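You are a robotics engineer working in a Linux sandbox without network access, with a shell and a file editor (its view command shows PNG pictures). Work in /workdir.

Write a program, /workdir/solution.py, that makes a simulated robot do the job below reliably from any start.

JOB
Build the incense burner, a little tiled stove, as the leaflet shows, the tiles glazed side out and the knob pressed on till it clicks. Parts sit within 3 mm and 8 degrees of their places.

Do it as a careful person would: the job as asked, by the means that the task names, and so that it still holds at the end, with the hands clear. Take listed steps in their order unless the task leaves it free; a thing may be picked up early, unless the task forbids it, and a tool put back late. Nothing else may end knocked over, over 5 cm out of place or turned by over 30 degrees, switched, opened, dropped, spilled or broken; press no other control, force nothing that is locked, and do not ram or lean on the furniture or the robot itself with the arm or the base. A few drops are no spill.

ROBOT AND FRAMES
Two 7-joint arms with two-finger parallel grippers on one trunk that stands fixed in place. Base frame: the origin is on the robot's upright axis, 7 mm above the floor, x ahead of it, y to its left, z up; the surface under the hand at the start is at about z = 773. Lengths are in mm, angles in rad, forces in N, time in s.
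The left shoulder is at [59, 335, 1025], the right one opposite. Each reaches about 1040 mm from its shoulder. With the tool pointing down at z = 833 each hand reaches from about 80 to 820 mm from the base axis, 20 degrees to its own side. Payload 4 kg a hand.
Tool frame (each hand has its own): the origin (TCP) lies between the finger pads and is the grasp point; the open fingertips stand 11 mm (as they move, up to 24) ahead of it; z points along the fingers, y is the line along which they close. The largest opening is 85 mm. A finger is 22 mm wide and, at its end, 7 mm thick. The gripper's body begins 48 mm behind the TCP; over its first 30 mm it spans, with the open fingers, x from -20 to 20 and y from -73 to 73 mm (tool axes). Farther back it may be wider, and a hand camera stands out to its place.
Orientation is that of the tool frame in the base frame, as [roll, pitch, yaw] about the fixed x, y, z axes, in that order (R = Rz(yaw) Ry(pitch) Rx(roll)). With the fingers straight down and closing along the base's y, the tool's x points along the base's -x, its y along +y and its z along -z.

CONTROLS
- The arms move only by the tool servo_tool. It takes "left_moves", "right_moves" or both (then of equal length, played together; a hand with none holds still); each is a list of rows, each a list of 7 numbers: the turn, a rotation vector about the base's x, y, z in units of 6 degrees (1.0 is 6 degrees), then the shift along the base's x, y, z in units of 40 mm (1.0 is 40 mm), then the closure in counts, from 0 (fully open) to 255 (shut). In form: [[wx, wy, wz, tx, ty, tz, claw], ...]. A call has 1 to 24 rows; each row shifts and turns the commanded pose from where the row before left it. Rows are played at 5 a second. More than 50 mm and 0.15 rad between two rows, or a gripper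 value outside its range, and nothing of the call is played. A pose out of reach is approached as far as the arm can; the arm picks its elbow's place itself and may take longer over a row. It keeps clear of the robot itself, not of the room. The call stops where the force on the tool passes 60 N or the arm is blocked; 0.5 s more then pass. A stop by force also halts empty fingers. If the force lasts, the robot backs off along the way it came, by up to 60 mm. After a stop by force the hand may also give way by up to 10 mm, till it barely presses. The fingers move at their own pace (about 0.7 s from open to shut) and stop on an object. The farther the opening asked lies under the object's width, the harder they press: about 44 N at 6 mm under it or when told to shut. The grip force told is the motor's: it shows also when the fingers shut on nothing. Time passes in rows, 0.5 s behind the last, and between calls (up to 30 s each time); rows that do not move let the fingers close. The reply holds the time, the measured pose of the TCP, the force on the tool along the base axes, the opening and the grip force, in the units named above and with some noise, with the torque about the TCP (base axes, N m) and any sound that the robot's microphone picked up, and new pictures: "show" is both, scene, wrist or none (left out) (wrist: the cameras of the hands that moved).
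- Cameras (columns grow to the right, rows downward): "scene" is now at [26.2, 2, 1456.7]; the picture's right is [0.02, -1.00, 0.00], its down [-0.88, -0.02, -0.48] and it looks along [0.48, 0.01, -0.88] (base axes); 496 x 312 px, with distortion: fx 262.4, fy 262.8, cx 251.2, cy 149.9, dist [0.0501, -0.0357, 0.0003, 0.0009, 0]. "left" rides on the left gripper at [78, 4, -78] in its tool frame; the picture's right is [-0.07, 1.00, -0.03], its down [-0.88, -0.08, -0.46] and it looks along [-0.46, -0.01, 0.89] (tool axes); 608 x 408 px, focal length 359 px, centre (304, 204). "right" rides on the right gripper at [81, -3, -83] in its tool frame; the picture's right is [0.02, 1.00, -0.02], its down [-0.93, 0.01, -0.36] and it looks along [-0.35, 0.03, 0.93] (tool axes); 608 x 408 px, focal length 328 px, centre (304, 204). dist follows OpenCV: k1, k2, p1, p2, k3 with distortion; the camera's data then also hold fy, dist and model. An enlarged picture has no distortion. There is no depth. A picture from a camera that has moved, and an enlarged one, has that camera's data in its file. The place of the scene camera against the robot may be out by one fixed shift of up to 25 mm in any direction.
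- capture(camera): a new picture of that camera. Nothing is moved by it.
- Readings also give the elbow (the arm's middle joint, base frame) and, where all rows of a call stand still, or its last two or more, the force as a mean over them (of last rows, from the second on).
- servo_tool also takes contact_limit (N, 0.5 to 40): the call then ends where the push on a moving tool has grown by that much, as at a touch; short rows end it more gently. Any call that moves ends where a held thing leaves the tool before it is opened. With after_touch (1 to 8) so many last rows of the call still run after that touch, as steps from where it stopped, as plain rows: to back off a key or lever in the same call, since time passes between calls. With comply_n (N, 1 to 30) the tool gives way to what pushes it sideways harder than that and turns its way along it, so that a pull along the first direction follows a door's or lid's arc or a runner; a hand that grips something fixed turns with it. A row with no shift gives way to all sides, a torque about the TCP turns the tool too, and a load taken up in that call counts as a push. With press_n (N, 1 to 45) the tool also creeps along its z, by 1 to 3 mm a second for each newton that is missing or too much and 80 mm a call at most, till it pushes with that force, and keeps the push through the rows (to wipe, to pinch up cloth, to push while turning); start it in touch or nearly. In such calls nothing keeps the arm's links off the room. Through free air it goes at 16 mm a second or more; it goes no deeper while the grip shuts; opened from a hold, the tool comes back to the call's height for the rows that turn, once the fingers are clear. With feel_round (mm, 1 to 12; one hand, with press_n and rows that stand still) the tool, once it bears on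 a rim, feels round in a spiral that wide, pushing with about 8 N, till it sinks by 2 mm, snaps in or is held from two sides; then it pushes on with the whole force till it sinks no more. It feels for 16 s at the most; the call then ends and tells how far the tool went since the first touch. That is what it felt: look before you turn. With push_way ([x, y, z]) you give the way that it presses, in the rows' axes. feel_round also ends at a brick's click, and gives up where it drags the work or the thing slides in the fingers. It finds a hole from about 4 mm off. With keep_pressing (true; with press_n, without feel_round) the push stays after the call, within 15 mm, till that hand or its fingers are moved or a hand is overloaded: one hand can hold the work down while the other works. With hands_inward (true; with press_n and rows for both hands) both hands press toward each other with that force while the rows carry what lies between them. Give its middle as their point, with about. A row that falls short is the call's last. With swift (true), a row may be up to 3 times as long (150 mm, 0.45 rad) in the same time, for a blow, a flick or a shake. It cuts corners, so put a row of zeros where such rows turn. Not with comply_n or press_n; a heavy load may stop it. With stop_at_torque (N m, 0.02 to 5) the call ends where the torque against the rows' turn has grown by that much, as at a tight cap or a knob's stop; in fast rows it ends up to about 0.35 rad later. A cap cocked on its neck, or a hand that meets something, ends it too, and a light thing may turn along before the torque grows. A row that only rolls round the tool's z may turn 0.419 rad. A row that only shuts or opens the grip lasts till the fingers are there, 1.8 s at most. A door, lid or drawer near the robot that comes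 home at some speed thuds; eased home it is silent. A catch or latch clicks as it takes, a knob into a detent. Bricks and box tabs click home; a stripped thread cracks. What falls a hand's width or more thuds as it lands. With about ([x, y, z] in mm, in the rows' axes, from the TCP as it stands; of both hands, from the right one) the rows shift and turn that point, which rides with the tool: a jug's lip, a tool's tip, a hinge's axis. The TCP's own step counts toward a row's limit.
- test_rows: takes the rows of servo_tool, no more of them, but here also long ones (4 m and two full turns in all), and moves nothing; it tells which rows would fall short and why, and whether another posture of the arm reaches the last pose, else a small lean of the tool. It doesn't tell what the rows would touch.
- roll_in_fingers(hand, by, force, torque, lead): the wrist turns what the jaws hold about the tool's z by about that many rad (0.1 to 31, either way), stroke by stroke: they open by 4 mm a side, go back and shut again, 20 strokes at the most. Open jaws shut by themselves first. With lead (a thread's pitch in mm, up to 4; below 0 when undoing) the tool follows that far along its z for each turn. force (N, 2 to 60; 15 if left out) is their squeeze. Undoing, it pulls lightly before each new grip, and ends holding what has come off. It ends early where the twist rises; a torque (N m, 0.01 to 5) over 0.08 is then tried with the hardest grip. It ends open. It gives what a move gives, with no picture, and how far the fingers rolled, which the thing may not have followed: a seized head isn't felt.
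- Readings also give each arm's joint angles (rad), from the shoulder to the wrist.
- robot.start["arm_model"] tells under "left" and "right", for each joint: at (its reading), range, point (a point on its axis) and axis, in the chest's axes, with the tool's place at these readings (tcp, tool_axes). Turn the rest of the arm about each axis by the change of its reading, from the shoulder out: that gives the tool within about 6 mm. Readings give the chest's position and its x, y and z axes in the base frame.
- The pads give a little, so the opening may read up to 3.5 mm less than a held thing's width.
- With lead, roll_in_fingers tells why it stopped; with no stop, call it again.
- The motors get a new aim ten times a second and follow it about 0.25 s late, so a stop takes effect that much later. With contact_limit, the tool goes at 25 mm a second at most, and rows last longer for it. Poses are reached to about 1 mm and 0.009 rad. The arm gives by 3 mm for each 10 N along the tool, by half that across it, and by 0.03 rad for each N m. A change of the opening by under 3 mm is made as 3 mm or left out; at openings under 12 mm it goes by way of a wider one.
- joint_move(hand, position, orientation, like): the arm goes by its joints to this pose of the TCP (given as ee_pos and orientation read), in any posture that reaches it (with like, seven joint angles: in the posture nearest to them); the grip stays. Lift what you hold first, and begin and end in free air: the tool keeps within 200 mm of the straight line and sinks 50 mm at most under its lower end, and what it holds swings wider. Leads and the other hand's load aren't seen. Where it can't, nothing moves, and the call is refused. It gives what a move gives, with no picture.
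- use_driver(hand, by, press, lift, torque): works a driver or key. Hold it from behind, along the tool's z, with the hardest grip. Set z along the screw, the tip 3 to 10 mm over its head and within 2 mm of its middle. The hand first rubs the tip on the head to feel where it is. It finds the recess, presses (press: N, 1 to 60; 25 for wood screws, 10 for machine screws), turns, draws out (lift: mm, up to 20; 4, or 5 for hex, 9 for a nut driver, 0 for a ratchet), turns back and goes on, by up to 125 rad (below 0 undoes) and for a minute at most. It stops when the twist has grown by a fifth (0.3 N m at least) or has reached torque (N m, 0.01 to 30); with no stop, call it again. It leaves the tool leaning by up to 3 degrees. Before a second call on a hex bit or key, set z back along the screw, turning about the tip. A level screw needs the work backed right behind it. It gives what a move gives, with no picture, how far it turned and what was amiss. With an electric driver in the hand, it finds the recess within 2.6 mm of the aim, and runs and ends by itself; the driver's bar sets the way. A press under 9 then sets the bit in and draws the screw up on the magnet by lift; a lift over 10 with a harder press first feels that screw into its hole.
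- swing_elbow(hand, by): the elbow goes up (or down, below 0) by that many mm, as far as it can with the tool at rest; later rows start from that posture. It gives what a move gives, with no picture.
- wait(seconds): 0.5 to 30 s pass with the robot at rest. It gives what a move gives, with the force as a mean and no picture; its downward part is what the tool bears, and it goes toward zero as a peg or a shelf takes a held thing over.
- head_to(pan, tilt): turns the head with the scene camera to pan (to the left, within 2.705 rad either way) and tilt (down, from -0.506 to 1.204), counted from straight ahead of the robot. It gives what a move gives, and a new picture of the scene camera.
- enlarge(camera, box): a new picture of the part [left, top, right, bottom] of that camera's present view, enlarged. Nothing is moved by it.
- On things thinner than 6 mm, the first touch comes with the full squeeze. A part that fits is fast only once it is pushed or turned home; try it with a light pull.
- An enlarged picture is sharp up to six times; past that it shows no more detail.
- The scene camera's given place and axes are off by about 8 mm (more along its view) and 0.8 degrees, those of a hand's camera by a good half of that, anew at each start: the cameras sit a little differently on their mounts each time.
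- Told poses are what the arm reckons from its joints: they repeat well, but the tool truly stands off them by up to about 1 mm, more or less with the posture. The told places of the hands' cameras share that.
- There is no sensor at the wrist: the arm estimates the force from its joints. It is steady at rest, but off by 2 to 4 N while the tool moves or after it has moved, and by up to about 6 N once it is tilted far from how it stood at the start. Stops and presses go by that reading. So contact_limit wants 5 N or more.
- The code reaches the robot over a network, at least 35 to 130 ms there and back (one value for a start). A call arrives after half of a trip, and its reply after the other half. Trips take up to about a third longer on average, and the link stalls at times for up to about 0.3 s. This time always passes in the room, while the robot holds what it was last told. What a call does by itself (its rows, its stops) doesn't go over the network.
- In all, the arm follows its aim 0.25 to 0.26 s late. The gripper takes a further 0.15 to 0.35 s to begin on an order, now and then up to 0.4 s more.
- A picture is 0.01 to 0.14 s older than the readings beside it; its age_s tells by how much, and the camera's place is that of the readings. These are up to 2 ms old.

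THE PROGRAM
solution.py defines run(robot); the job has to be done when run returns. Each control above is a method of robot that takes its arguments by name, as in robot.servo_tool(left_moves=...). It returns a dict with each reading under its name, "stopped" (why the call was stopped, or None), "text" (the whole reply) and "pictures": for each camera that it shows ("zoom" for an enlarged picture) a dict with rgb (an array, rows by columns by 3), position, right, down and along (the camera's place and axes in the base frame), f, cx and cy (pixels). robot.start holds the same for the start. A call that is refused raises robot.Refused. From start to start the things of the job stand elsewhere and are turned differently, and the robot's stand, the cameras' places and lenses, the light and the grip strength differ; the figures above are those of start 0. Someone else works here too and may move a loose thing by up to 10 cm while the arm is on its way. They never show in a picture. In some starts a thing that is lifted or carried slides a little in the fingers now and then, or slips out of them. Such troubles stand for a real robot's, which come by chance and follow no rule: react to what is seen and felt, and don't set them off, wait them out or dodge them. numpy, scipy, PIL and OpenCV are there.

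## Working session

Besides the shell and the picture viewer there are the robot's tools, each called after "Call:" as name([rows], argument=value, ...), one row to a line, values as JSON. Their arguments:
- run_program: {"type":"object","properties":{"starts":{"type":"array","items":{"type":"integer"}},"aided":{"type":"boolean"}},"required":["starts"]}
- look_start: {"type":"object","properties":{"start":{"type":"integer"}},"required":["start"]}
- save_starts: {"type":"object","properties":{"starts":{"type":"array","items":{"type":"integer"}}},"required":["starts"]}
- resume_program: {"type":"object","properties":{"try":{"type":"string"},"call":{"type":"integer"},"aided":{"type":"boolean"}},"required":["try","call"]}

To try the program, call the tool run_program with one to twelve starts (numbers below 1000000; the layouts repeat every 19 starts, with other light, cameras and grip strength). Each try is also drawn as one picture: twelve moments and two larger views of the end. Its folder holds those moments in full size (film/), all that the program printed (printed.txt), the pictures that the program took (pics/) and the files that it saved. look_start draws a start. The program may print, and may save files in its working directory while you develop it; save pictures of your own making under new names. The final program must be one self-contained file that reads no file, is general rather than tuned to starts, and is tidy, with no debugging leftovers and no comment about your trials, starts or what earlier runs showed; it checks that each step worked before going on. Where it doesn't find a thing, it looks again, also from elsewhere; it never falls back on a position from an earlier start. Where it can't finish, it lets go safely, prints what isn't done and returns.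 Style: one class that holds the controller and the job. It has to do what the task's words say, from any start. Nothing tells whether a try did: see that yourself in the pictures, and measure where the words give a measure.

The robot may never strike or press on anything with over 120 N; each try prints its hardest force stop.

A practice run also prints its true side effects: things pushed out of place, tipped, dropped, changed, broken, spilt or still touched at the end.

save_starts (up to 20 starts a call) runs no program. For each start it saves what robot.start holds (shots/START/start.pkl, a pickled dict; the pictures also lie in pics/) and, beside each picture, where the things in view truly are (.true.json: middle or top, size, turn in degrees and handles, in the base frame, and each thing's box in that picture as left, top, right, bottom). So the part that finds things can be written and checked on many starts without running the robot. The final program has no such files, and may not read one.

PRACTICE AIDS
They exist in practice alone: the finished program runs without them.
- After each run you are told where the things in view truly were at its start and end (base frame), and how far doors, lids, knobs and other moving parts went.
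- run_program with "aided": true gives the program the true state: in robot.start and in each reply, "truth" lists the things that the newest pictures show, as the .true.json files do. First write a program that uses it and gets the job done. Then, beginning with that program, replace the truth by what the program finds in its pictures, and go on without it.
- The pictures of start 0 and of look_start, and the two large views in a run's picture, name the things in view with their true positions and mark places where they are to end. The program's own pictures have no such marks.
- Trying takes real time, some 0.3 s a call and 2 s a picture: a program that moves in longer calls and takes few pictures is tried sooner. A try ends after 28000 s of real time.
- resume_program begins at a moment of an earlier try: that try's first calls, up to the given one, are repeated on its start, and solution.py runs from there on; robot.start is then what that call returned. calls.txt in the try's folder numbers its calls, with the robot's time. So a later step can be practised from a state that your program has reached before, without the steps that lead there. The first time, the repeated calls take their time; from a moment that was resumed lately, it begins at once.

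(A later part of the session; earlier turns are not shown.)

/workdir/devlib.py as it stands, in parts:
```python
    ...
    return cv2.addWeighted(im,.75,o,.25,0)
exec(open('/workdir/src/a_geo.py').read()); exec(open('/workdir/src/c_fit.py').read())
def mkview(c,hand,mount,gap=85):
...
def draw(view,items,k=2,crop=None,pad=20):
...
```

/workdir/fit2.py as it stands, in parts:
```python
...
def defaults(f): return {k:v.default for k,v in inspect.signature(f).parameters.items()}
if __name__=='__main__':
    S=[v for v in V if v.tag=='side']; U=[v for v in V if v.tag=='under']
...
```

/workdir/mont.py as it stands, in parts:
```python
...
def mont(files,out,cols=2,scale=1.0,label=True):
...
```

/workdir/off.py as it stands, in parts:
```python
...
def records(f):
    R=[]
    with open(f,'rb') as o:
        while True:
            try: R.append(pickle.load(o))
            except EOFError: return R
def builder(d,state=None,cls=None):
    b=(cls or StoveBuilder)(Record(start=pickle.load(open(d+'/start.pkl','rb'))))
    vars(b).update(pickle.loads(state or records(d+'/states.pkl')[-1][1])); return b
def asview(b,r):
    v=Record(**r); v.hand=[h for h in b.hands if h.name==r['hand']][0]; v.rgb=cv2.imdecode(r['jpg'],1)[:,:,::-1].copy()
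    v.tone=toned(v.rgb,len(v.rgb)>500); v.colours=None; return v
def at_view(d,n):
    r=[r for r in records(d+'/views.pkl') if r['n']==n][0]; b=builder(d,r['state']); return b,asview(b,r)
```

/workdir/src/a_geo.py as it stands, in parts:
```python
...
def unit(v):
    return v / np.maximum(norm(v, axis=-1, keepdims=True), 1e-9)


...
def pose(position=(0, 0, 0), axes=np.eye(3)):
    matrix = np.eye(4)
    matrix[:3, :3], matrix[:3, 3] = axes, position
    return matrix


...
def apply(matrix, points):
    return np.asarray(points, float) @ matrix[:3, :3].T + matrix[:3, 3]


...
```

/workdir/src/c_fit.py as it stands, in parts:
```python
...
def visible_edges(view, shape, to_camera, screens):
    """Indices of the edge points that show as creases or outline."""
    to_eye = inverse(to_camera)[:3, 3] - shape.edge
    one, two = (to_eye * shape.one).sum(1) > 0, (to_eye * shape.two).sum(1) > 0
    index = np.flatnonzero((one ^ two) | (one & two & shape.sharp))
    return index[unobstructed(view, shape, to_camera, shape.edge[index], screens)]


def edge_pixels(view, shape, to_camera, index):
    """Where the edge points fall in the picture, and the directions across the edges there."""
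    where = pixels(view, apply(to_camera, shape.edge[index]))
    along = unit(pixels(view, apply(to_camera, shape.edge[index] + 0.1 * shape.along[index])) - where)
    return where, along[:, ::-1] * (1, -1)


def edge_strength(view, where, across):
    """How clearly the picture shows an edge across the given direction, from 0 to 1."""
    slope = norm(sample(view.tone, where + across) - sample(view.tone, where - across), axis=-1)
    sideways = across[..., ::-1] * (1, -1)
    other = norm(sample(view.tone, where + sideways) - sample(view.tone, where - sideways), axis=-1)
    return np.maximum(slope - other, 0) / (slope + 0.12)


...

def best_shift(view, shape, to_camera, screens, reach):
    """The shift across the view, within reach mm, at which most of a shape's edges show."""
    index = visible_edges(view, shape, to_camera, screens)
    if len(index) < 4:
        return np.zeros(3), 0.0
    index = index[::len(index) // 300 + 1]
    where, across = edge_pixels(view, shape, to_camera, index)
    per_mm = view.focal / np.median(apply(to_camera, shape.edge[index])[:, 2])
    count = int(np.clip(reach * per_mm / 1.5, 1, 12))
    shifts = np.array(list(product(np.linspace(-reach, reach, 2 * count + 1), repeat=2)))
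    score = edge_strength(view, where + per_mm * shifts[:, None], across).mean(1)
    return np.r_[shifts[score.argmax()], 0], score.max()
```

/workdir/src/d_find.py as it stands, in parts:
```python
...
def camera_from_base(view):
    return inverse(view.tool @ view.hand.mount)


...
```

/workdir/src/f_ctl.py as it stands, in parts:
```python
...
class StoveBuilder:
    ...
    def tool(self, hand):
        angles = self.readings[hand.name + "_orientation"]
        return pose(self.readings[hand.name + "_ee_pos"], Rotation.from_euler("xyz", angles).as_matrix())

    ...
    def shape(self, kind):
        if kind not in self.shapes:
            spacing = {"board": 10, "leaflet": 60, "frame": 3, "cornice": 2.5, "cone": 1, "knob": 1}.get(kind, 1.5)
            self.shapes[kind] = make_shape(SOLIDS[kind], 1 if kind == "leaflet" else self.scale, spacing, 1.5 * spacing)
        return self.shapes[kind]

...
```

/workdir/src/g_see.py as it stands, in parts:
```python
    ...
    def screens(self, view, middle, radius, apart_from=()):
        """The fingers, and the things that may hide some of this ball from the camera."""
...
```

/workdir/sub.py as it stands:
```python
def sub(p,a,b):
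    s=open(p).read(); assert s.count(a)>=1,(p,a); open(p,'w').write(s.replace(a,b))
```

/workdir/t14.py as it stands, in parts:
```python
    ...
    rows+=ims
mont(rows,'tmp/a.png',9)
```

```bash
cd /workdir; cat > lg.sh <<'E'
# lg.sh run from to : compact log lines
sed -n "$2,$3p" runs/$1/log.txt | sed -E "s/ q \[[^]]*\]//; s/\[ +/[/g; s/([^ ]) +/\1 /g; s/\{'contact_limit': /L/; s/the commanded pose is now the measured one//; s/\{'stopped': '?(stopped)?//" | cut -c1-${4:-190}
E
grep -n '^fill' runs/012_start0/log.txt | cut -c1-50 | tr '\n' ';'; echo; sh lg.sh 012_start0 60 150
```

```text
60:fill #98 <left bench bench>;70:fill #102 <left bench bench>;114:fill #148 <right bench bench>;149:fill #175 <lower front left door door>;183:fill #201 <lower front right tile tile>;215:fill #226 <lower right tile tile>;250:fill #255 <lower back right tile tile>;284:fill #283 <lower back left tile tile>;317:fill #309 <lower left tile tile>;349:fill #334 <upper front left tile tile>;382:fill #361 <upper front right tile tile>;415:fill #387 <upper right tile tile>;450:fill #416 <upper back right tile tile>;483:fill #443 <upper back left tile tile>;516:fill #469 <upper left tile tile>;548:fill #494 <cornice cornice>;580:fill #519 <dish dish>;615:fill #546 <cone cone>;657:fill #570 <cone cone>;748:fill #654 <cone cone>;
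fill #98 <left bench bench>
 = plan <> 0.0s
 pick #98 <>
   . r #99 11 [581.39 -394.66 874.62] err [-1.29 0.26 -0.02] F [-1.9, -0.3, -0.6] gap 85.2 0.1 t 126.5 
   . r #100 1 [581.39 -394.66 874.62] err [-0.99 0.56 -0.22] F [-0.9, -1.2, 0.2] gap 72.4 0.0 t 127.7 
   view 21 pick
  = measure <fit bench q0.02 s0.11 c0.03 n204 v[0.06 0.12 -0. -0. -0. -0.01] [589.78 -389.39 779.19] z[-0. 0. 1.] y-148.8> 0.0s
  lose #101 <bench [589.72 -389.51 779.19] z[0. 0. 1.] y31.7> [589.72 -389.51 795.67]
  !! pick the bench is not where it was
 !! fill the bench is not where it was
fill #102 <left bench bench>
 find_again #102 <bench>
   . r #103 10 [591.6 -408.22 988.07] err [-1.6 0.52 0.03] F [-0.9, -1.7, -0.9] gap 85.2 0.1 t 131.5 
   view 22 find_again
   . r #109 7 [559.88 -504.12 951.75] err [-0.58 0.52 0.25] F [1.3, 0.8, -0.1] gap 85.2 0.0 t 134.8 
   view 23 find_again
   . r #115 6 [597.71 -499.57 957.1 ] err [-1.21 0.37 -0.7 ] F [1.3, 0.9, -1.1] gap 85.2 0.1 t 138.0 
   view 24 find_again
  = search [<fit bench q0.71 s0.75 c0.96 n582 v[0.19 -0.69 1.48 -0. 0.01 -0. ] [549.95 -335.2 779.25] z[0.01 0. 1. ] y31.2>] 1.6s
 = plan <> 0.0s
 pick #120 <>
   . r #121 11 [541.79 -340.26 874.67] err [-1.09 -0.04 0.73] F [-0.4, 0.5, 1.0] gap 85.2 0.1 t 143.7 
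   . r #122 1 [541.79 -340.26 874.67] err [-1.19 -0.14 0.43] F [0.3, -1.1, -1.7] gap 72.4 0.0 t 144.9 
   view 25 pick
  = measure <fit bench q0.85 s0.93 c0.96 n196 v[0.24 -1.37 0.02 -0. -0. -0. ] [550.43 -336.56 779.27] z[-0. 0. 1.] y-149.0> 0.0s
   . r #124 5 [546.78 -338.73 835.08] err [-0.38 -0.17 0.22] F [-0.6, -0.2, -0.1] gap 72.4 0.0 t 147.2 L8} 
   . r #125 3 [549.18 -337.29 815.28] err [0.72 0.49 0.02] F [1.0, -1.2, -0.3] gap 72.4 0.1 t 148.5 L8} 
   . r #126 1 [549.18 -337.29 815.28] err [-0.48 0.49 0.02] F [1.3, 0.9, 0.1] gap 72.4 0.1 t 149.3 L8} 
   . r #127 1 [549.18 -337.29 815.28] err [0.42 -0.41 -0.58] F [-0.1, 1.0, 0.2] gap 72.4 0.1 t 150.1 L8} 
   . r #128 1 [549.18 -337.29 815.28] err [-0.88 -0.81 0.52] F [0.0, 1.0, -0.9] gap 72.4 0.1 t 150.8 L8} 
   . r #129 1 [549.18 -337.29 815.28] err [-0.28 -0.41 0.52] F [-0.1, 0.4, -0.1] gap 60.4 44.3 t 152.5 
   . r #130 5 [549.18 -337.29 875.28] err [-0.58 -0.61 0.52] F [0.1, -0.4, -2.7] gap 60.4 43.5 t 154.1 
  . r #131 21 [568.76 -20.74 864.18] err [-0.26 0.14 0.22] F [0.9, 0.2, 0.2] gap 60.4 43.4 t 158.9 
  view 26 fill
 = measure <fit frame q0.69 s0.81 c0.72 n558 v[0.85 -0. -0.02 -0. 0. -0. ] [490.88 16.51 781.69] z[0. 0. 1.] y160.3> 0.0s
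 = measure <fit bench q0.81 s0.90 c0.96 n166 v[-0.48 0.27 -0.03 0. 0. -0. ] [567.3 -20.09 828.27] z[-0. -0. 1.] y-19.4> 0.0s
  . r #134 4 [568.99 -20.96 838.98] err [-0.09 0.06 -0.18] F [0.9, 2.3, -0.3] gap 60.4 43.4 t 161.8 L8} 
  view 27 fill
 = measure <fit frame q0.67 s0.88 c0.54 n531 v[0.19 0.23 -0.03 -0. 0. -0. ] [490.99 16.75 781.66] z[0.01 0. 1. ] y160.2> 0.0s
 = measure <fit bench q0.82 s0.91 c0.96 n169 v[-0.02 0.12 -0.02 -0. 0. -0. ] [567.68 -20.03 802.73] z[0.01 0. 1. ] y-19.4> 0.0s
  . r #137 1 [569.05 -20.96 835.81] err [0.05 0.36 -0.21] F [-0.4, -1.1, 0.3] gap 60.4 43.4 t 163.8 
  . r #138 1 [569.05 -20.96 835.81] err [0.05 0.36 0.19] F [-0.5, -1.1, 0.1] gap 60.4 43.6 t 164.5 
  . r #139 1 [569.05 -20.96 835.81] err [0.15 -0.84 0.09] F [-0.1, -1.0, 0.8] gap 60.4 44.1 t 165.3 
  . r #140 1 [569.05 -20.96 835.81] err [0.05 0.36 0.39] F [0.4, 1.0, 0.5] gap 60.4 43.4 t 166.1 
  . r #141 8 [569.05 -20.96 823.04] err [0.05 0.16 3.56] F [-1.2, -2.0, 4.2] gap 60.4 43.6 t 168.2 L7} 
  . r #142 1 [569.05 -20.96 826.6 ] err [-0.05 0.26 0.1 ] F [-0.4, -0.9, 0.1] gap 60.4 43.3 t 169.0 
 let_go #142 <right> 72 60.00
   . r #143 1 [569.05 -20.96 826.6 ] err [-0.05 0.26 0. ] F [-0.5, -0.9, -0.8] gap 72.0 0.0 t 170.2 
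   . r #144 5 [569.05 -20.96 886.6 ] err [-0.45 0.26 0.5 ] F [1.0, -1.3, -1.5] gap 72.0 0.1 t 171.7 
 check #144 <right> <bench [567.89 -19.99 790.14] z[0. 0. 1.] y-19.4> [567.71 -20.17 790.89] z[0.01 0. 1. ] y-19.8
   view 28 check
  = measure <fit bench q0.83 s0.94 c0.93 n146 v[-0.07 -0.05 -0.01 0. 0. 0.01] [567.63 -20.21 790.88] z[0.01 0. 1. ] y-19.5> 0.0s
 = check True 0.1s
 . r #148 3 [569.05 -20.96 916.6 ] err [-0.35 0.66 0. ] F [-1.2, 1.2, -1.2] gap 72.0 0.1 t 175.1 
fill #148 <right bench bench>
 = plan <> 0.0s
 pick #148 <>
   . r #149 15 [388. -534.9 1054.9] err [-0.3 -0.2 0.6] F [0.0, 1.3, 0.2] gap 72.0 0.0 t 178.7 
   . l #150 15 [509.16 258.04 876.1 ] err [-0.66 1.36 -0.6 ] F [-2.1, -2.9, 0.2] gap 85.2 0.1 t 182.3 
   . l #151 1 [509.16 258.04 876.1 ] err [-1.06 1.56 -0.7 ] F [-0.6, -3.5, 0.9] gap 72.4 0.0 t 183.7 
   view 29 pick
  = measure <fit bench q0.84 s0.92 c0.96 n199 v[-0.69 0.49 -0. -0. -0. 0. ] [518.26 257.94 780.68] z[-0. 0. 1.] y176.6> 0.0s
   . l #153 5 [514.03 258.19 836.49] err [-0.53 -0.49 -0.49] F [0.3, -1.3, 1.0] gap 72.4 0.0 t 185.9 L8} 
   . l #154 3 [516.83 258.02 816.69] err [0.87 0.28 0.21] F [-0.4, -2.5, 1.3] gap 72.4 0.0 t 187.3 L8} 
   . l #155 1 [516.83 258.02 816.69] err [-0.23 0.48 0.11] F [-0.7, -2.9, 1.6] gap 72.4 0.0 t 188.1 L8} 
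   . l #156 1 [516.6 258.5 816.8] err [0.1 0. 0.4] F [-1.5, -2.9, 0.5] gap 60.8 43.9 t 190.0 
   . l #157 5 [516.6 258.5 876.8] err [-0.2 0. 0.6] F [-1.4, -1.8, 0.0] gap 60.8 43.4 t 191.5 
  . l #158 13 [407.1 37.7 864.52] err [-0.4 -0.7 0.08] F [0.6, -3.0, 1.5] gap 60.8 43.5 t 194.8 
  view 30 fill
 = measure <fit frame q0.55 s0.80 c0.42 n534 v[-1.59 -0.13 -0.01 0. -0. 0.01] [489.57 16.76 781.65] z[0. -0. 1.] y160.8> 0.1s
 = measure <fit bench q0.84 s0.92 c0.96 n184 v[0.07 0.21 0.03 -0. -0. 0. ] [407.99 36.22 828.35] z[0. 0.01 1. ] y160.3> 0.0s
  . l #161 4 [405.27 36.8 839.29] err [-0.37 0.8 -0.09] F [0.3, -2.3, 0.1] gap 60.8 43.5 t 197.6 L8} 
  view 31 fill
 = measure <fit frame q0.53 s0.88 c0.30 n487 v[-0.21 -0.47 -0.01 0. -0. -0.01] [489.45 16.44 781.64] z[0. -0. 1.] y160.5> 0.0s
 = measure <fit bench q0.86 s0.95 c0.97 n186 v[0.06 0.06 0.02 -0. 0. 0. ] [406.35 36.54 803.24] z[0. 0. 1.] y160.7> 0.0s
  . l #164 1 [405.13 36.85 836.21] err [0.47 -0.45 -0.31] F [-0.4, -1.3, -0.9] gap 60.8 43.7 t 199.6 
  . l #165 1 [405.13 36.85 836.21] err [0.17 -0.25 -0.51] F [-0.8, -1.2, -0.8] gap 60.8 43.9 t 200.4 
  . l #166 1 [405.13 36.85 836.21] err [-0.83 0.65 0.89] F [-0.3, -2.0, 1.7] gap 60.8 43.7 t 201.1 
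  . l #167 1 [405.13 36.85 836.21] err [0.47 -0.15 -0.31] F [-0.6, -2.1, -0.1] gap 60.8 44.2 t 201.9 
  . l #168 8 [405.13 36.85 824.14] err [0.37 0.35 4.06] F [-0.7, -0.4, -0.7] gap 60.8 43.4 t 204.1 L7} "stopped in row 8 (left hand): the force on the tool changed by as much as was asked; t
  . l #169 1 [405.13 36.85 828.2 ] err [0.37 0.25 0. ] F [-0.7, -0.4, -1.0] gap 60.8 43.6 t 204.9 
 let_go #169 <left> 72 60.00
   . l #170 1 [405.13 36.85 828.2 ] err [0.37 0.25 0. ] F [-0.8, -0.5, -1.0] gap 72.4 0.0 t 206.1 
   . l #171 5 [405.13 36.85 888.2 ] err [0.27 0.35 0.8 ] F [0.4, -2.0, 0.2] gap 72.4 0.0 t 207.9 
 check #171 <left> <bench [407.15 36.53 791.65] z[-0. 0. 1.] y160.7> [406.72 36.34 791.28] z[0. -0. 1.] y160.5
   view 32 check
  = measure <fit bench q0.81 s0.90 c0.96 n155 v[0.13 0.36 -0.03 0. -0. -0. ] [406.86 36.7 791.26] z[-0. -0. 1.] y160.3> 0.0s
 = check True 0.1s
 . l #175 3 [405.13 36.85 918.2 ] err [0.17 0.05 0.3 ] F [-1.1, -2.2, 0.2] gap 72.4 0.0 t 211.3 
fill #175 <lower front left door door>
 seek_door #175
```

View /workdir/runs/012_start0/film.png

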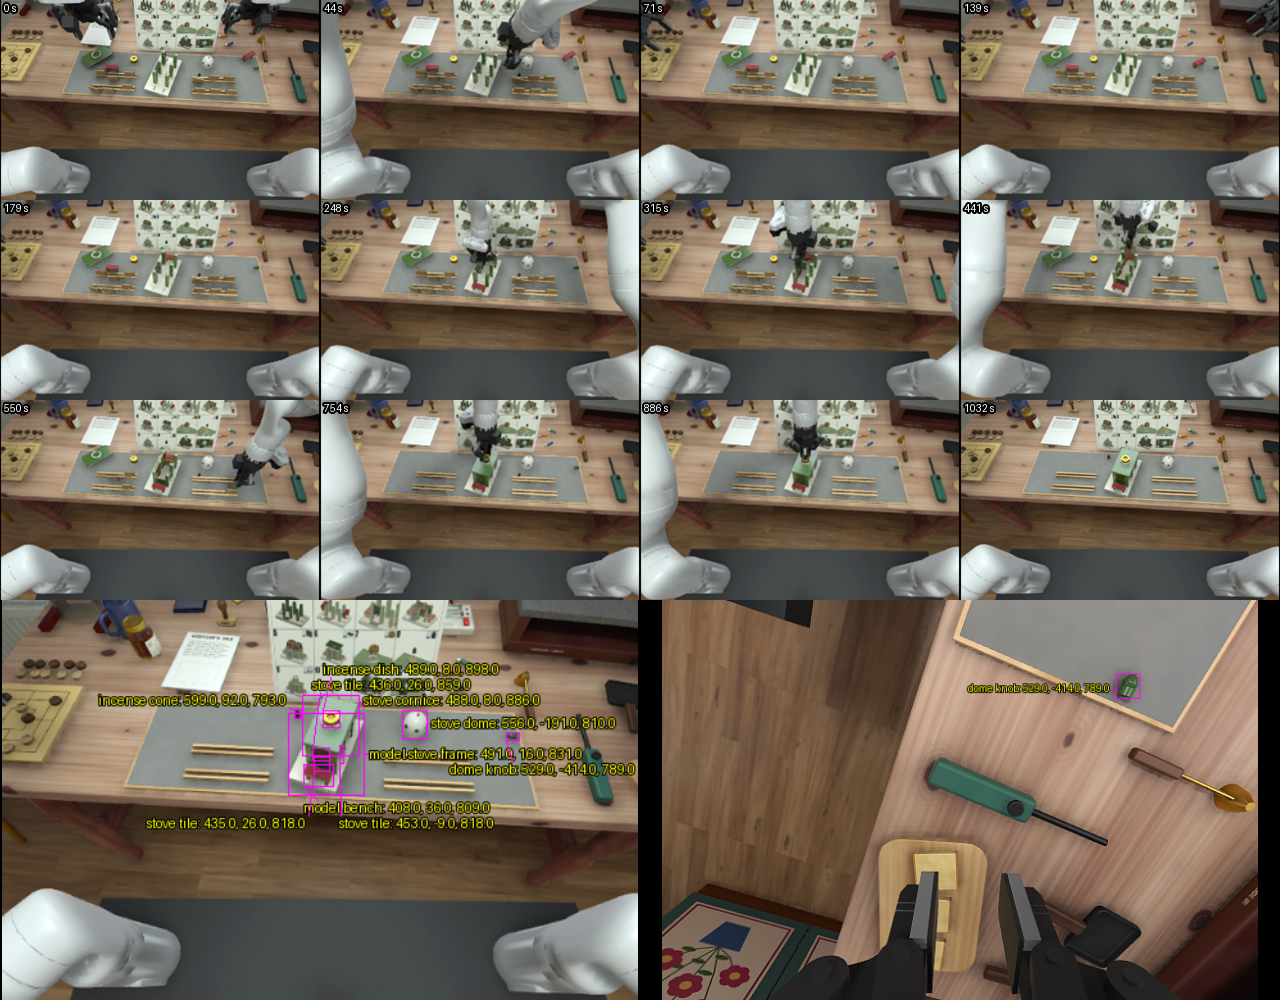

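```bash
cd /workdir && sh lg.sh 012_start0 560 680 150 | grep -v -E "view|let_go|plan|pick|check True" | grep -v -E '#[0-9]+ 1 .*t [0-9.]+ (L8\} )?$' | head -70
```

```text
 = measure <fit frame q0.65 s0.83 c0.58 n519 v[0.03 -0.19 -0. 0. -0. -0. ] [490.06 16.37 781.43] z[-0. -0. 1.] y160.4> 0.1s
 = measure <fit cornice q0.53 s0.59 c0.91 n253 v[0.37 0.29 0.03 0. -0. -0. ] [486.06 7.27 911.13] z[0. 0. 1.] y-19.8> 0.0s
  . l #506 4 [487.36 8.15 925.04] err [0.24 -0.25 0.26] F [0.1, -0.5, -1.7] gap 43.6 43.0 t 716.0 L8} 
 = measure <fit frame q0.64 s0.84 c0.55 n434 v[0.03 -0.05 0. 0. -0. 0. ] [490.11 16.33 781.43] z[-0. -0. 1.] y160.4> 0.1s
 = measure <fit cornice q0.59 s0.65 c0.91 n253 v[0.06 0.13 0.02 -0. -0. -0. ] [487.42 7.73 885.91] z[-0. -0.01 1. ] y-19.7> 0.0s
  . l #513 8 [487.44 8.18 908.85] err [0.66 -1.08 4.95] F [-0.9, -0.7, -1.1] gap 43.6 42.9 t 723.6 L7} "stopped in row 8 (left hand): the force on the
   . l #516 5 [487.44 8.18 973.8 ] err [0.26 -0.48 0.2 ] F [-0.1, -2.5, -0.4] gap 56.8 0.1 t 727.3 
 check #516 <left> <cornice [487.32 7.5 873.93] z[-0. 0. 1.] y-19.8> [487.11 7.75 872.52] z[-0. -0. 1.] y-19.6
  = measure <fit cornice q0.86 s0.91 c0.97 n292 v[0.35 0.8 0.03 0. 0. 0.01] [487.45 8.56 872.54] z[-0. -0. 1.] y-19.1> 0.1s
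fill #519 <dish dish>
   . l #520 6 [582.34 162.41 875.15] err [0.26 -0.11 -0.15] F [-0.6, -2.8, -0.3] gap 72.8 0.0 t 731.5 
  = measure <fit dish q0.83 s0.94 c0.93 n158 v[-0.65 0.22 0.01 0. -0. 0. ] [581.69 162.63 781.75] z[-0. -0. 1.] y106.4> 0.1s
   . l #523 5 [581.69 162.61 835.16] err [0.21 1.19 0.14] F [0.7, -1.2, -1.5] gap 47.6 0.0 t 735.4 L8} 
   . l #524 3 [581.69 162.62 815.16] err [-0.59 -0.62 -0.66] F [-1.1, 0.7, -1.6] gap 47.6 0.1 t 736.7 L8} 
   . l #529 5 [581.69 162.62 875.16] err [0.01 -0.32 0.54] F [0.3, -1.1, -1.4] gap 35.2 43.8 t 742.5 
  . l #530 21 [487.19 7.85 960.37] err [-1.49 -0.25 0.23] F [-0.2, -1.4, -1.1] gap 35.2 43.6 t 747.5 
 = measure <fit cornice q0.75 s0.86 c0.87 n197 v[0.32 0.86 0. -0. 0. 0.01] [487.43 8.61 872.52] z[-0. -0. 1.] y-18.8> 0.1s
 = measure <fit dish q0.87 s0.99 c0.94 n138 v[0.19 0.24 0.04 0. 0. 0. ] [486.33 7.62 927.1 ] z[-0. -0. 1.] y-125.1> 0.0s
  . l #533 4 [487.21 8.72 935.41] err [0.19 -0.22 -0.01] F [-0.4, -3.0, 0.2] gap 35.2 43.9 t 750.3 L8} 
 = measure <fit cornice q0.75 s0.85 c0.89 n184 v[-0. 0.01 0. -0. 0. 0. ] [487.41 8.61 872.52] z[0. -0. 1.] y-18.5> 0.0s
 = measure <fit dish q0.87 s0.98 c0.97 n138 v[0.09 0.02 0.02 0. 0. 0. ] [487.74 8.38 902.33] z[-0. -0. 1.] y-123.6> 0.0s
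  . l #540 9 [487.18 8.68 917.91] err [0.52 0.12 5.19] F [-1.4, -2.0, 0.9] gap 35.2 43.5 t 757.1 L7} "stopped in row 9 (left hand): the force on the t
   . l #543 5 [487.18 8.68 983.1 ] err [0.12 0.52 0.3 ] F [0.6, -2.0, -0.8] gap 46.8 0.1 t 760.6 
 check #543 <left> <dish [487.95 8.75 889.39] z[0. -0. 1.] y-85.0> [487.42 8.57 888.66] z[0. -0. 1.] y-123.5
  = measure <fit dish q0.86 s0.98 c0.96 n122 v[-0.26 -0.18 0.02 -0. 0. -0. ] [487.16 8.39 888.67] z[0. -0. 1.] y-123.6> 0.0s
fill #546 <cone cone>
   . l #547 22 [388.7 535.3 1054.9] err [0.1 1. -0.7] F [-1.5, -3.0, -1.5] gap 46.8 0.0 t 797.9 
   . r #548 20 [530.64 -154.34 862.39] err [1.16 -0.66 0.31] F [2.1, 0.2, -0.5] gap 50.4 0.1 t 802.5 
  = measure <fit cone q0.79 s0.98 c0.93 n76 v[-0.38 -1.03 0. -0. 0. -0. ] [487.45 -148.34 780.68] z[0. 0. 1.] y170.6> 0.1s
   . r #551 5 [509.63 -151.99 828.29] err [-0.33 1.09 -0.09] F [-0.1, -1.0, -0.7] gap 24.4 0.0 t 806.2 L8} 
   . r #552 3 [499.31 -150.29 811.24] err [-0.11 0.29 0.06] F [0.7, 0.3, -0.5] gap 24.4 0.0 t 807.6 L8} 
   . r #554 5 [499.2 -150. 871.3] err [0.1 -1. 0.2] F [0.6, -1.0, -0.2] gap 13.2 21.3 t 810.8 
  . r #556 34 [520.15 -102.49 842.52] err [-1.55 -1.51 -0.72] F [-0.6, -0.1, -1.5] gap 13.2 20.8 t 819.2 
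 = measure <fit cone q0.66 s0.91 c0.76 n66 v[-0.42 0.09 -0.01 0. -0. -0. ] [531.58 -101.74 811.75] z[-0.01 -0. 1. ] y11.7> 0.0s
  . r #559 4 [519.83 -102.66 817.29] err [-0.13 0.16 0.11] F [-1.7, -0.7, -0.2] gap 13.2 21.0 t 822.0 L8} 
 = measure <fit cone q0.72 s0.97 c0.80 n66 v[-0.05 0.29 0. 0. -0. -0. ] [532.12 -100.02 787.01] z[-0. 0.01 1. ] y11.7> 0.0s
  . r #566 4 [519.85 -102.97 808.43] err [0.35 0.27 2.77] F [0.9, -1.0, 0.7] gap 13.2 21.5 t 828.1 L7} "stopped in row 4 (right hand): the force on th
   . r #569 5 [519.85 -102.97 871.2 ] err [0.05 -0.93 0. ] F [-0.9, 0.4, -1.1] gap 25.2 0.1 t 831.6 
fill #570 <cone cone>
   . r #571 16 [388. -534.9 1054.9] err [0.5 -0.4 -0.6] F [-1.5, 0.8, -0.5] gap 25.2 0.1 t 837.0 
   . l #572 20 [532.8 -99.83 874.93] err [0.4 -0.07 -0.63] F [-2.3, -1.6, -0.8] gap 50.0 0.0 t 841.6 
  = measure <fit cone q0.82 s1.00 c0.88 n92 v[-1.87 0.05 0.01 0. -0. 0. ] [530.93 -99.78 780.97] z[-0. -0. 1.] y140.0> 0.0s
   . l #575 5 [530.92 -99.79 834.93] err [0.18 0.89 0.17] F [-1.1, -0.3, -0.5] gap 24.8 0.0 t 845.3 L8} 
   . l #576 3 [530.93 -99.79 814.93] err [-0.43 0.19 0.07] F [-1.3, -1.6, -2.0] gap 24.8 0.1 t 846.6 L8} 
   . l #578 5 [530.5 -99.6 875. ] err [-0.2 -0.6 0.5] F [-0.5, -1.5, -1.5] gap 12.8 17.3 t 849.2 
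  . l #579 10 [487. 8.49 970.01] err [0. -0.39 0.19] F [-1.3, -2.4, -0.5] gap 12.8 17.2 t 852.0 
 = measure <fit dish q0.53 s0.93 c0.34 n113 v[-0.02 -0.1 0. -0. 0. -0. ] [487.4 8.47 888.66] z[0. -0. 1.] y-123.7> 0.0s
 = measure <fit cone q0.67 s0.91 c0.78 n64 v[0.05 0.22 0.01 0. -0. 0. ] [487.58 8.03 936.46] z[0. -0.01 1. ] y-168.8> 0.0s
  . l #582 4 [486.88 8.61 945.02] err [0.62 -0.01 0.38] F [-2.1, -0.8, 0.4] gap 12.8 17.1 t 854.8 L8} 
 = measure <fit dish q0.64 s0.81 c0.90 n68 v[-0.1 0.08 0. -0. 0. 0. ] [487.3 8.55 888.66] z[0. -0. 1.] y-123.5> 0.0s
 = measure <fit cone q0.68 s0.91 c0.83 n65 v[0.03 0.04 0.01 0. -0. -0. ] [487.1 8.19 911.56] z[0. 0. 1.] y-168.4> 0.0s
```

```bash
cd /workdir && grep -n -E '^fill|!!' runs/012_start4/log.txt | cut -c1-70 | tr '\n' ';'; echo; n=$(grep -n 'lower back right tile tile' runs/012_start4/log.txt | head -1 | cut -d: -f1); sh lg.sh 012_start4 $n $((n+42)) 140
```

```text
60:fill #99 <left bench bench>;94:fill #126 <right bench bench>;140:fill #165 <lower front left door door>;177:fill #196 <lower front right tile tile>;210:fill #222 <lower right tile tile>;243:fill #248 <lower back right tile tile>;317: !! fill the tile does not go into the lower back right tile;
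fill #248 <lower back right tile tile>
 = plan <> 0.0s
 pick #248 <>
   . r #249 17 [391.5 -535.3 1054.7] err [1.1 -0.9 1.1] F [2.0, 2.7, -1.2] gap 19.2 0.1 t 357.0 
   . l #251 26 [357.3 435.66 905.05] err [-0.1 0.34 -0.85] F [0.6, 2.7, 1.3] gap 44.5 0.0 t 363.6 
   . l #252 1 [357.3 435.66 905.05] err [-0.2 0.24 -0.85] F [0.5, 2.7, 1.1] gap 19.2 0.0 t 364.8 
   view 41 pick
  = measure <fit tile q0.54 s0.68 c0.72 n132 v[0.32 -0.1 0. 0. -0. -0.02] [357.62 435.56 792.51] z[-0. -0. 1.] y-88.5> 0.0s
   . l #254 5 [357.62 435.55 865.05] err [-0.52 0.15 0.45] F [0.8, 2.9, 1.2] gap 19.2 0.0 t 367.1 L8} 
   . l #255 3 [357.62 435.55 845.05] err [0.18 0.15 -0.05] F [1.4, 2.5, 0.6] gap 19.2 0.1 t 368.5 L8} 
   . l #256 1 [357.8 435.7 845. ] err [0. 0.2 -0.2] F [1.1, 2.2, 0.3] gap 7.7 44.8 t 369.9 
   . l #257 5 [357.8 435.7 905. ] err [-0.6 -0.1 0.4] F [0.9, 4.0, -1.6] gap 7.7 44.8 t 371.5 
  . l #259 26 [543.4 120.82 971.45] err [-0. -0.42 1.05] F [1.0, 5.6, -0.2] gap 7.7 45.3 t 378.1 
  view 42 fill
 = measure <fit frame q0.63 s0.83 c0.51 n968 v[-0.03 0.09 -0. 0. -0. 0. ] [507.12 146.24 792.3 ] z[-0. 0. 1.] y-87.2> 0.1s
 = measure <fit tile q0.53 s0.70 c0.78 n75 v[0.19 0.07 0. 0. 0. 0. ] [542.71 120.48 920.26] z[0.01 0. 1. ] y92.9> 0.0s
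  . l #262 4 [543.44 121.13 946.5 ] err [0.16 -0.03 -0.2 ] F [2.7, 2.3, 0.0] gap 7.7 44.5 t 381.0 L8} 
  view 43 fill
 = measure <fit frame q0.62 s0.84 c0.50 n821 v[0.2 0.12 0. 0. -0. -0. ] [507.33 146.36 792.3 ] z[-0. 0. 1.] y-87.3> 0.1s
 = measure <fit tile q0.55 s0.72 c0.79 n75 v[0.09 0.01 0. 0. -0. 0. ] [543.5 121.12 894.3 ] z[0. -0. 1.] y92.9> 0.0s
  . l #265 1 [543.63 121.3 943.51] err [0.37 -0.1 0.39] F [2.2, 2.3, 0.6] gap 7.7 44.4 t 383.1 
  . l #266 1 [543.63 121.3 943.51] err [-0.33 -0.1 -0.61] F [1.1, 4.0, 0.7] gap 7.7 44.3 t 383.9 
  . l #267 1 [543.63 121.3 943.51] err [0.07 -0. 0.79] F [-0.5, 2.6, 0.0] gap 7.7 44.7 t 384.7 
  . l #268 1 [543.63 121.3 943.51] err [-0.13 0.1 -0.71] F [-0.1, 2.6, 0.2] gap 7.7 44.7 t 385.5 
  . l #270 45 [543.63 121.3 856.97] err [0.27 -0. 7.73] F [1.1, 2.6, 1.6] gap 7.7 45.1 t 395.2 L7} "stopped in row 19 (left hand): the force
  . l #271 1 [543.63 121.3 867.7 ] err [0.17 0.3 0.2 ] F [1.5, 3.1, -1.5] gap 7.7 44.7 t 396.1 
  . l #272 1 [543.66 120.7 866.7 ] err [-0.36 0.3 0.1 ] F [2.1, 3.1, -0.5] gap 7.7 45.0 t 396.8 
  . l #273 1 [543.66 120.7 866.7 ] err [0.04 0.2 -0.2 ] F [0.9, 4.8, -0.4] gap 7.7 45.0 t 397.6 
  . l #274 1 [543.66 120.7 866.7 ] err [0.54 0.4 -0.5 ] F [1.2, 6.0, -0.2] gap 7.7 45.2 t 398.4 
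  . l #275 1 [543.66 120.7 866.7 ] err [-0.16 0.3 0.1 ] F [1.3, 6.6, -2.3] gap 7.7 44.6 t 399.2 
  . l #276 7 [543.66 120.7 856.17] err [0.44 0.2 8.63] F [0.4, 4.1, -1.2] gap 7.7 45.1 t 400.8 L7} "stopped in row 5 (left hand): the force 
  . l #277 1 [543.66 120.7 867.8 ] err [-0.56 -0. 0. ] F [1.4, 5.5, -1.8] gap 7.7 45.3 t 401.6 
  . l #278 1 [543.6 121.9 866.8] err [-0.1 -0.8 0. ] F [1.2, 4.1, -0.7] gap 7.7 44.4 t 402.4 
  . l #279 1 [543.6 121.9 866.8] err [0.7 -0.8 0. ] F [0.1, 2.7, -0.5] gap 7.7 45.2 t 403.2 
  . l #280 1 [543.6 121.9 866.8] err [-0.1 -0.2 -0.2] F [1.2, 1.2, -0.4] gap 7.7 44.7 t 404.0 
  . l #281 1 [543.6 121.9 866.8] err [0.3 -0.2 -0.2] F [0.0, 0.0, -0.4] gap 7.7 44.8 t 404.7 
  . l #282 7 [543.6 121.9 856.47] err [0. -0.2 8.23] F [0.3, -0.4, 0.5] gap 7.7 44.8 t 406.5 L7} "stopped in row 6 (left hand): the force on
  . l #283 1 [543.6 121.9 867.7] err [-0.4 -0. -0.5] F [1.4, -0.5, -1.5] gap 7.7 45.3 t 407.2 
  . l #284 1 [543.7 120.1 866.7] err [0.2 1.4 0.1] F [-0.3, 2.1, 0.1] gap 7.7 44.7 t 408.0 
  . l #285 1 [543.7 120.1 866.7] err [-0.4 0.8 -0.1] F [0.6, 3.6, -0.4] gap 7.7 45.5 t 408.8 
  . l #286 1 [543.7 120.1 866.7] err [0.5 0.6 0. ] F [-0.5, 5.4, -1.3] gap 7.7 44.8 t 409.6 
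  . l #287 1 [543.7 120.1 866.7] err [0.2 -0.4 -0.4] F [-0.3, 5.2, -1.1] gap 7.7 44.3 t 410.4 
  . l #288 7 [543.7 120.1 856.67] err [0.5 -0.4 8.13] F [-0.1, 5.2, -1.0] gap 7.7 44.9 t 412.0 L7} "stopped in row 5 (left hand): the force 
```

```bash
cd /workdir && sh lg.sh 012_start4 317 335 150 | grep -v -E '#[0-9]+ 1 .*t [0-9.]+ (L8\} )?$'; sh lg.sh 012_start0 681 700 130 | grep stopped;  cat > vw.py <<'E'
from off import *
# vw.py run n n n : views with the believed models drawn
def pic(d,r,k=1.0):
    b=builder(d,r['state']); v=asview(b,r); items=[]
    for t in b.things:
        if t.kind=='leaflet': continue
        P=v.tool@v.hand.grip if t is v.hand.load else t.pose; sh=b.shape(t.kind)
        items.append((sh,camera_from_base(v)@P,b.screens(v,apply(P,sh.middle),sh.radius,[t])))
    im=draw(v,items,k*608/v.rgb.shape[1]); cv2.putText(im,f"{r['n']} {r['tag']}",(3,14),0,.5,(0,255,255)); return im
if __name__=='__main__':
    ims=[]
    for a in sys.argv[1:]:
        if '_' in a: d='runs/'+a; R={r['n']:r for r in records(d+'/views.pkl')}
        else: ims.append(pic(d,R[int(a)]))
    mont(ims,'tmp/a.png',3 if len(ims)!=4 else 2)
E
python vw.py 012_start4 41 42 43 44 45 46
```

```text
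 !! fill the tile does not go into the lower back right tile
 . l #321 3 [543.53 123.1 897.7 ] err [0.37 0.3 0. ] F [1.5, 1.5, -2.6] gap 7.7 45.1 t 443.8 
 . l #322 3 [543.53 123.1 927.7 ] err [0.47 0.9 0.1 ] F [1.5, 0.8, -1.6] gap 7.7 44.7 t 445.0 
 . l #323 3 [543.53 123.1 957.7 ] err [0.07 0.6 -0.2 ] F [2.5, 2.9, -3.3] gap 7.7 44.4 t 446.2 
 . l #324 16 [513.82 303.61 874.37] err [0.58 -0.01 -0.97] F [1.0, 3.3, 1.2] gap 7.7 44.8 t 450.1 
 view 44 
= measure <fit tile q0.52 s0.68 c0.80 n76 v[0.11 0.01 0. 0. 0. 0. ] [514.31 304.07 821.84] z[0. -0. 1.] y4.0> 0.0s
 . l #327 4 [513.93 303.6 849.37] err [-0.63 -0.5 -0.07] F [2.1, 2.7, 0.3] gap 7.7 44.8 t 452.9 L8} 
 view 45 
= measure <fit tile q0.53 s0.70 c0.80 n75 v[0.08 -0.01 0. 0. -0. 0. ] [512.77 303.21 797.2 ] z[0. -0. 1.] y4.0> 0.0s
 . l #334 6 [514.01 303.6 837.45] err [0.49 0.5 12.05] F [1.0, 2.7, -0.8] gap 7.7 44.8 t 458.5 L7} "stopped in row 3 (left hand): the force on the too
  . l #589 9 [486.75 8.73 927.69] err [0.75 -0.23 6.51] F [-0.8, -2.4, 0.0] gap 12.8 17.2 t 861.5 L7} "stopped in row 9 (left hand
  . l #595 6 [487.34 8.85 927.16] err [0.86 -0.65 6.94] F [-1.5, -1.4, -0.8] gap 12.8 16.7 t 867.0 L7} "stopped in row 6 (left han
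  . l #601 5 [486.16 8.61 928.16] err [0.64 0.19 6.04] F [-0.9, -3.1, -0.2] gap 12.8 17.2 t 872.4 L7} "stopped in row 5 (left hand
  . l #607 6 [487.92 8.97 928.06] err [0.28 -0.57 6.04] F [-0.1, -1.7, -0.8] gap 12.8 16.3 t 877.9 L7} "stopped in row 6 (left han
```

View /workdir/tmp/a.png

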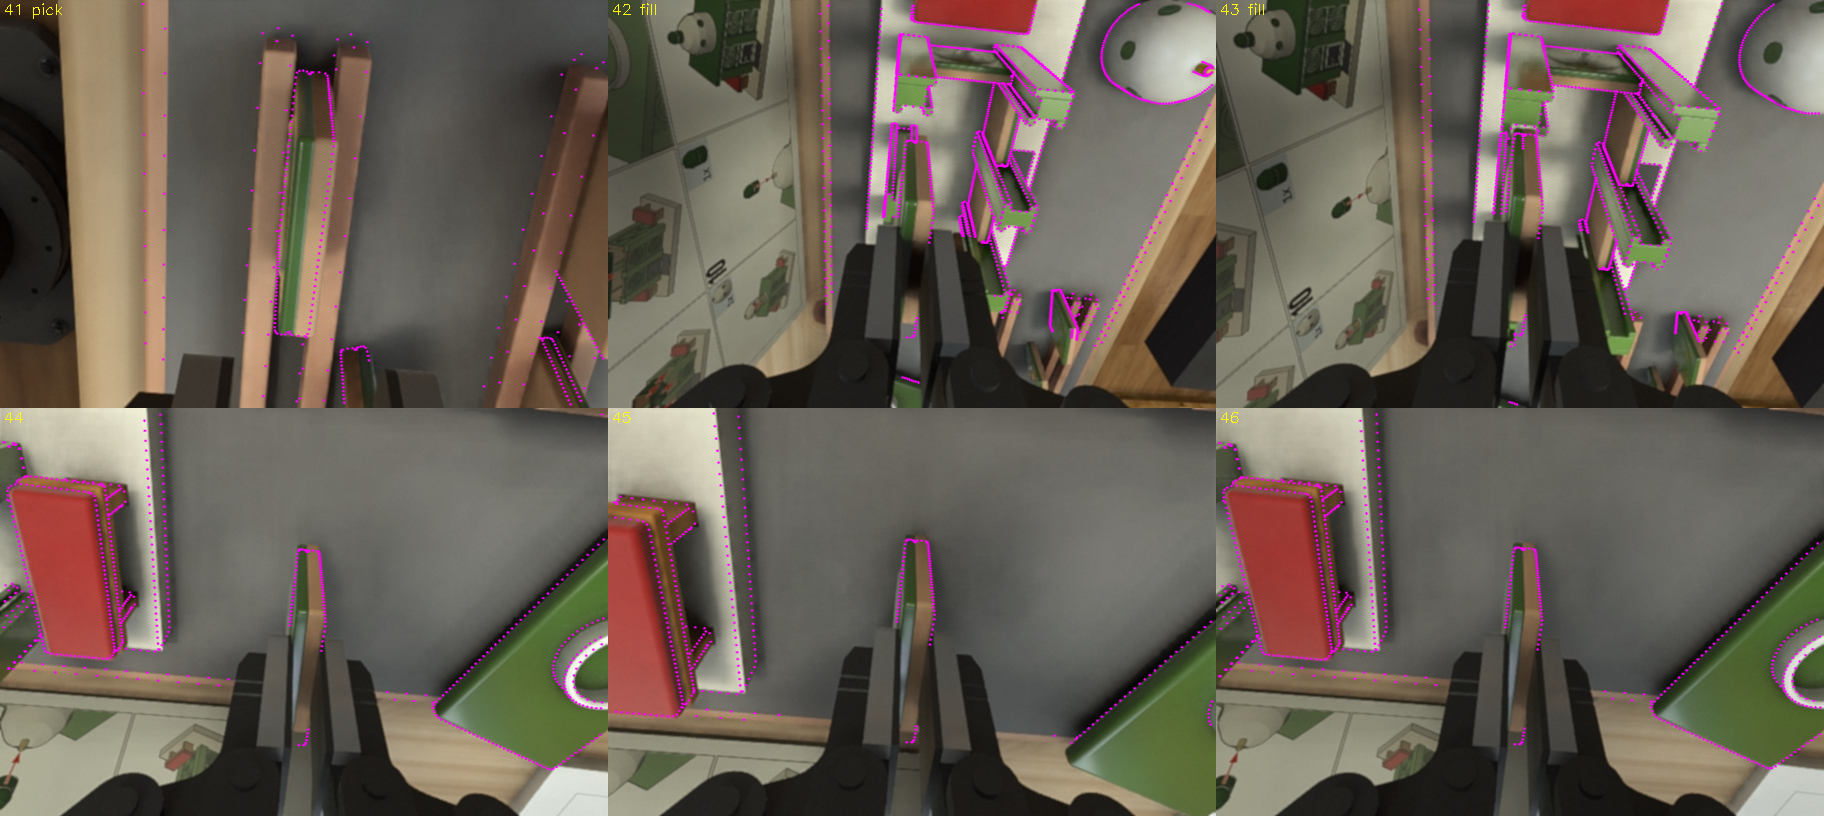

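```bash
cd /workdir && python - <<'E'
from sub import sub
s=open('src/c_fit.py').read(); s=s[:s.index('def best_shift')]
s+='''def slide_scores(view, shape, to_camera, screens, way, offsets):
    """How well a shape's edges show (0 to 1) when it is shifted this way by each offset.

    Edges count by how far such a shift moves them in the picture.
    """
    scores = []
    for number, offset in enumerate(offsets):
        shifted = pose(way * offset) @ to_camera
        if number % 4 == 0:
            index = visible_edges(view, shape, shifted, screens)
        where, across = edge_pixels(view, shape, shifted, index)
        motion = edge_pixels(view, shape, pose(way) @ shifted, index)[0] - where
        weight = (unit(motion) * across).sum(1) ** 2
        scores.append(weight @ edge_strength(view, where, across) / (weight.sum() + 3))
    return np.array(scores)
'''
open('src/c_fit.py','w').write(s)
E
cat > t16.py <<'E'
from off import *
offs=np.arange(-4,16,.4)
for d in sys.argv[1:]:
  d='runs/'+d; last=None; o=[]
  for r in records(d+'/views.pkl'):
    if r['tag'] not in('fill','','check'): continue
    b=builder(d,r['state']); v=asview(b,r); t=v.hand.load
    if t: P=v.tool@v.hand.grip; last=[i for i,x in enumerate(b.things) if x is t][0]
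    elif r['tag']=='check': t=b.things[last]; P=t.pose
    else: continue
    sh=b.shape(t.kind); C=camera_from_base(v)
    sc=slide_scores(v,sh,C@P,b.screens(v,apply(P,sh.middle),sh.radius+15,[t]),C[:3,2]*(1 if r['tag']=='check' else -1),offs)
    k=sc.argmax(); s2=np.where(abs(offs-offs[k])>2.5,sc,0)
    o.append('%d%s %s %.1f:%.2f/%.0f:%.2f'%(r['n'],'c'*(r['tag']=='check'),t.kind[:3],offs[k],sc[k],offs[s2.argmax()],s2.max()))
  print(d,'; '.join(o))
E
python t16.py 012_start0 > tmp/o1 & python t16.py 012_start4; wait; cat tmp/o1; grep -A2 '^ check' runs/012_start0/log.txt | grep measure | cut -c17-75 | tr '\n' ';'
```

```text
runs/012_start4 22 ben -0.8:0.37/6:0.19; 23 ben -0.4:0.30/6:0.20; 24c ben -0.8:0.33/3:0.17; 26 ben -1.2:0.53/5:0.19; 27 ben -0.4:0.39/-4:0.16; 28c ben -0.0:0.35/7:0.19; 30 doo -0.0:0.24/14:0.17; 31 doo -0.0:0.30/8:0.17; 32c doo -0.0:0.26/-3:0.11; 34 til -0.8:0.26/3:0.24; 35 til -0.4:0.47/6:0.24; 36c til -0.4:0.23/-4:0.12; 38 til -0.4:0.36/12:0.07; 39 til -0.0:0.39/7:0.17; 40c til -0.0:0.19/4:0.05; 42 til 4.8:0.21/14:0.17; 43 til 4.4:0.38/7:0.22; 44 til 4.4:0.27/2:0.04; 45 til 3.6:0.24/-3:0.09; 46 til 4.0:0.26/-2:0.03; 47 til 4.0:0.23/-3:0.10; 48 til 4.0:0.26/1:0.05; 49 til 3.6:0.25/-3:0.09; 50 til 3.6:0.25/1:0.05; 51 til 3.6:0.20/-3:0.09
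runs/012_start0 26 ben -0.8:0.37/6:0.19; 27 ben -0.0:0.34/7:0.16; 28c ben 0.8:0.32/8:0.15; 30 ben 0.4:0.40/8:0.17; 31 ben 0.4:0.38/7:0.15; 32c ben -0.0:0.26/8:0.15; 34 doo 0.8:0.14/9:0.10; 35 doo 9.6:0.24/0:0.23; 36c doo -0.4:0.15/11:0.05; 38 til 0.8:0.20/5:0.14; 39 til 1.6:0.34/8:0.24; 40c til -1.6:0.16/1:0.07; 42 til 13.2:0.21/9:0.15; 43 til 0.4:0.30/8:0.30; 44c til -3.2:0.12/1:0.10; 46 til 0.8:0.33/6:0.10; 47 til 0.4:0.37/7:0.19; 48c til 0.8:0.21/5:0.06; 50 til 0.4:0.25/7:0.09; 51 til -0.4:0.29/8:0.19; 52c til 1.6:0.24/6:0.08; 54 til -0.0:0.26/10:0.13; 55 til -0.0:0.43/10:0.19; 56c til 0.4:0.20/5:0.09; 58 til -0.0:0.18/3:0.12; 59 til -1.2:0.18/10:0.12; 60c til 0.4:0.38/14:0.26; 62 til -0.8:0.12/-4:0.03; 63 til -0.8:0.26/10:0.14; 64c til -0.0:0.39/3:0.33; 66 til -0.0:0.20/16:0.09; 67 til -0.4:0.24/6:0.18; 68c til 1.6:0.29/-1:0.08; 70 til 0.4:0.36/13:0.05; 71 til 0.4:0.29/8:0.14; 72c til 0.8:0.41/4:0.34; 74 til 0.8:0.19/4:0.05; 75 til 0.8:0.28/8:0.16; 76c til -0.0:0.41/14:0.26; 78 til 0.4:0.21/5:0.07; 79 til 0.4:0.31/8:0.18; 80c til -0.0:0.41/3:0.32; 82 cor 1.2:0.46/8:0.18; 83 cor 0.8:0.45/8:0.18; 84c cor 0.4:0.50/10:0.17; 86 dis 0.4:0.48/14:0.12; 87 dis -0.0:0.45/13:0.14; 88c dis 0.8:0.44/15:0.09; 90 con -0.4:0.41/-3:0.09; 91 con -0.0:0.39/-4:0.12; 93 con -0.0:0.45/6:0.12; 94 con -0.0:0.40/4:0.08; 95 con 0.8:0.53/-2:0.07; 96 con -0.0:0.38/10:0.07; 98 con 0.8:0.45/7:0.10; 99 con -0.0:0.43/-3:0.08; 100 con -0.4:0.42/-3:0.10; 101 con -0.0:0.38/-4:0.07
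 bench q0.83 s0.94 c0.93 n146 v[-0.07 -0.05 -0.01  0.    0.; bench q0.81 s0.90 c0.96 n155 v[ 0.13  0.36 -0.03  0.   -0.; door q0.72 s0.96 c0.74 n82 v[ 0.15  0.09  0.    0.   -0.  ; tile q0.71 s0.93 c0.85 n66 v[-0.41 -0.27 -0.    0.   -0.  ; tile q0.66 s0.90 c0.81 n60 v[-0.26  0.04  0.   -0.   -0.  ; tile q0.74 s0.97 c0.85 n66 v[ 0.06  0.07  0.   -0.    0.  ; tile q0.71 s0.95 c0.81 n66 v[0.3  0.46 0.   0.   0.   0.01; tile q0.73 s0.97 c0.83 n66 v[-0.08 -0.35 -0.    0.    0.  ; tile q0.78 s0.97 c0.85 n87 v[ 0.18  0.09  0.   -0.    0.  ; tile q0.69 s0.86 c0.85 n86 v[-0.25  0.57 -0.   -0.    0.  ; tile q0.74 s0.92 c0.85 n88 v[ 0.06 -0.59  0.01  0.    0.  ; tile q0.69 s0.87 c0.82 n90 v[ 0.31  0.47 -0.    0.   -0.  ; tile q0.70 s0.89 c0.80 n90 v[ 0.1   0.12 -0.    0.   -0.  ; tile q0.80 s0.99 c0.87 n89 v[ 0.12 -0.31  0.    0.    0.  ; cornice q0.86 s0.91 c0.97 n292 v[0.35 0.8  0.03 0.   0.   ; dish q0.86 s0.98 c0.96 n122 v[-0.26 -0.18  0.02 -0.    0. ;
```

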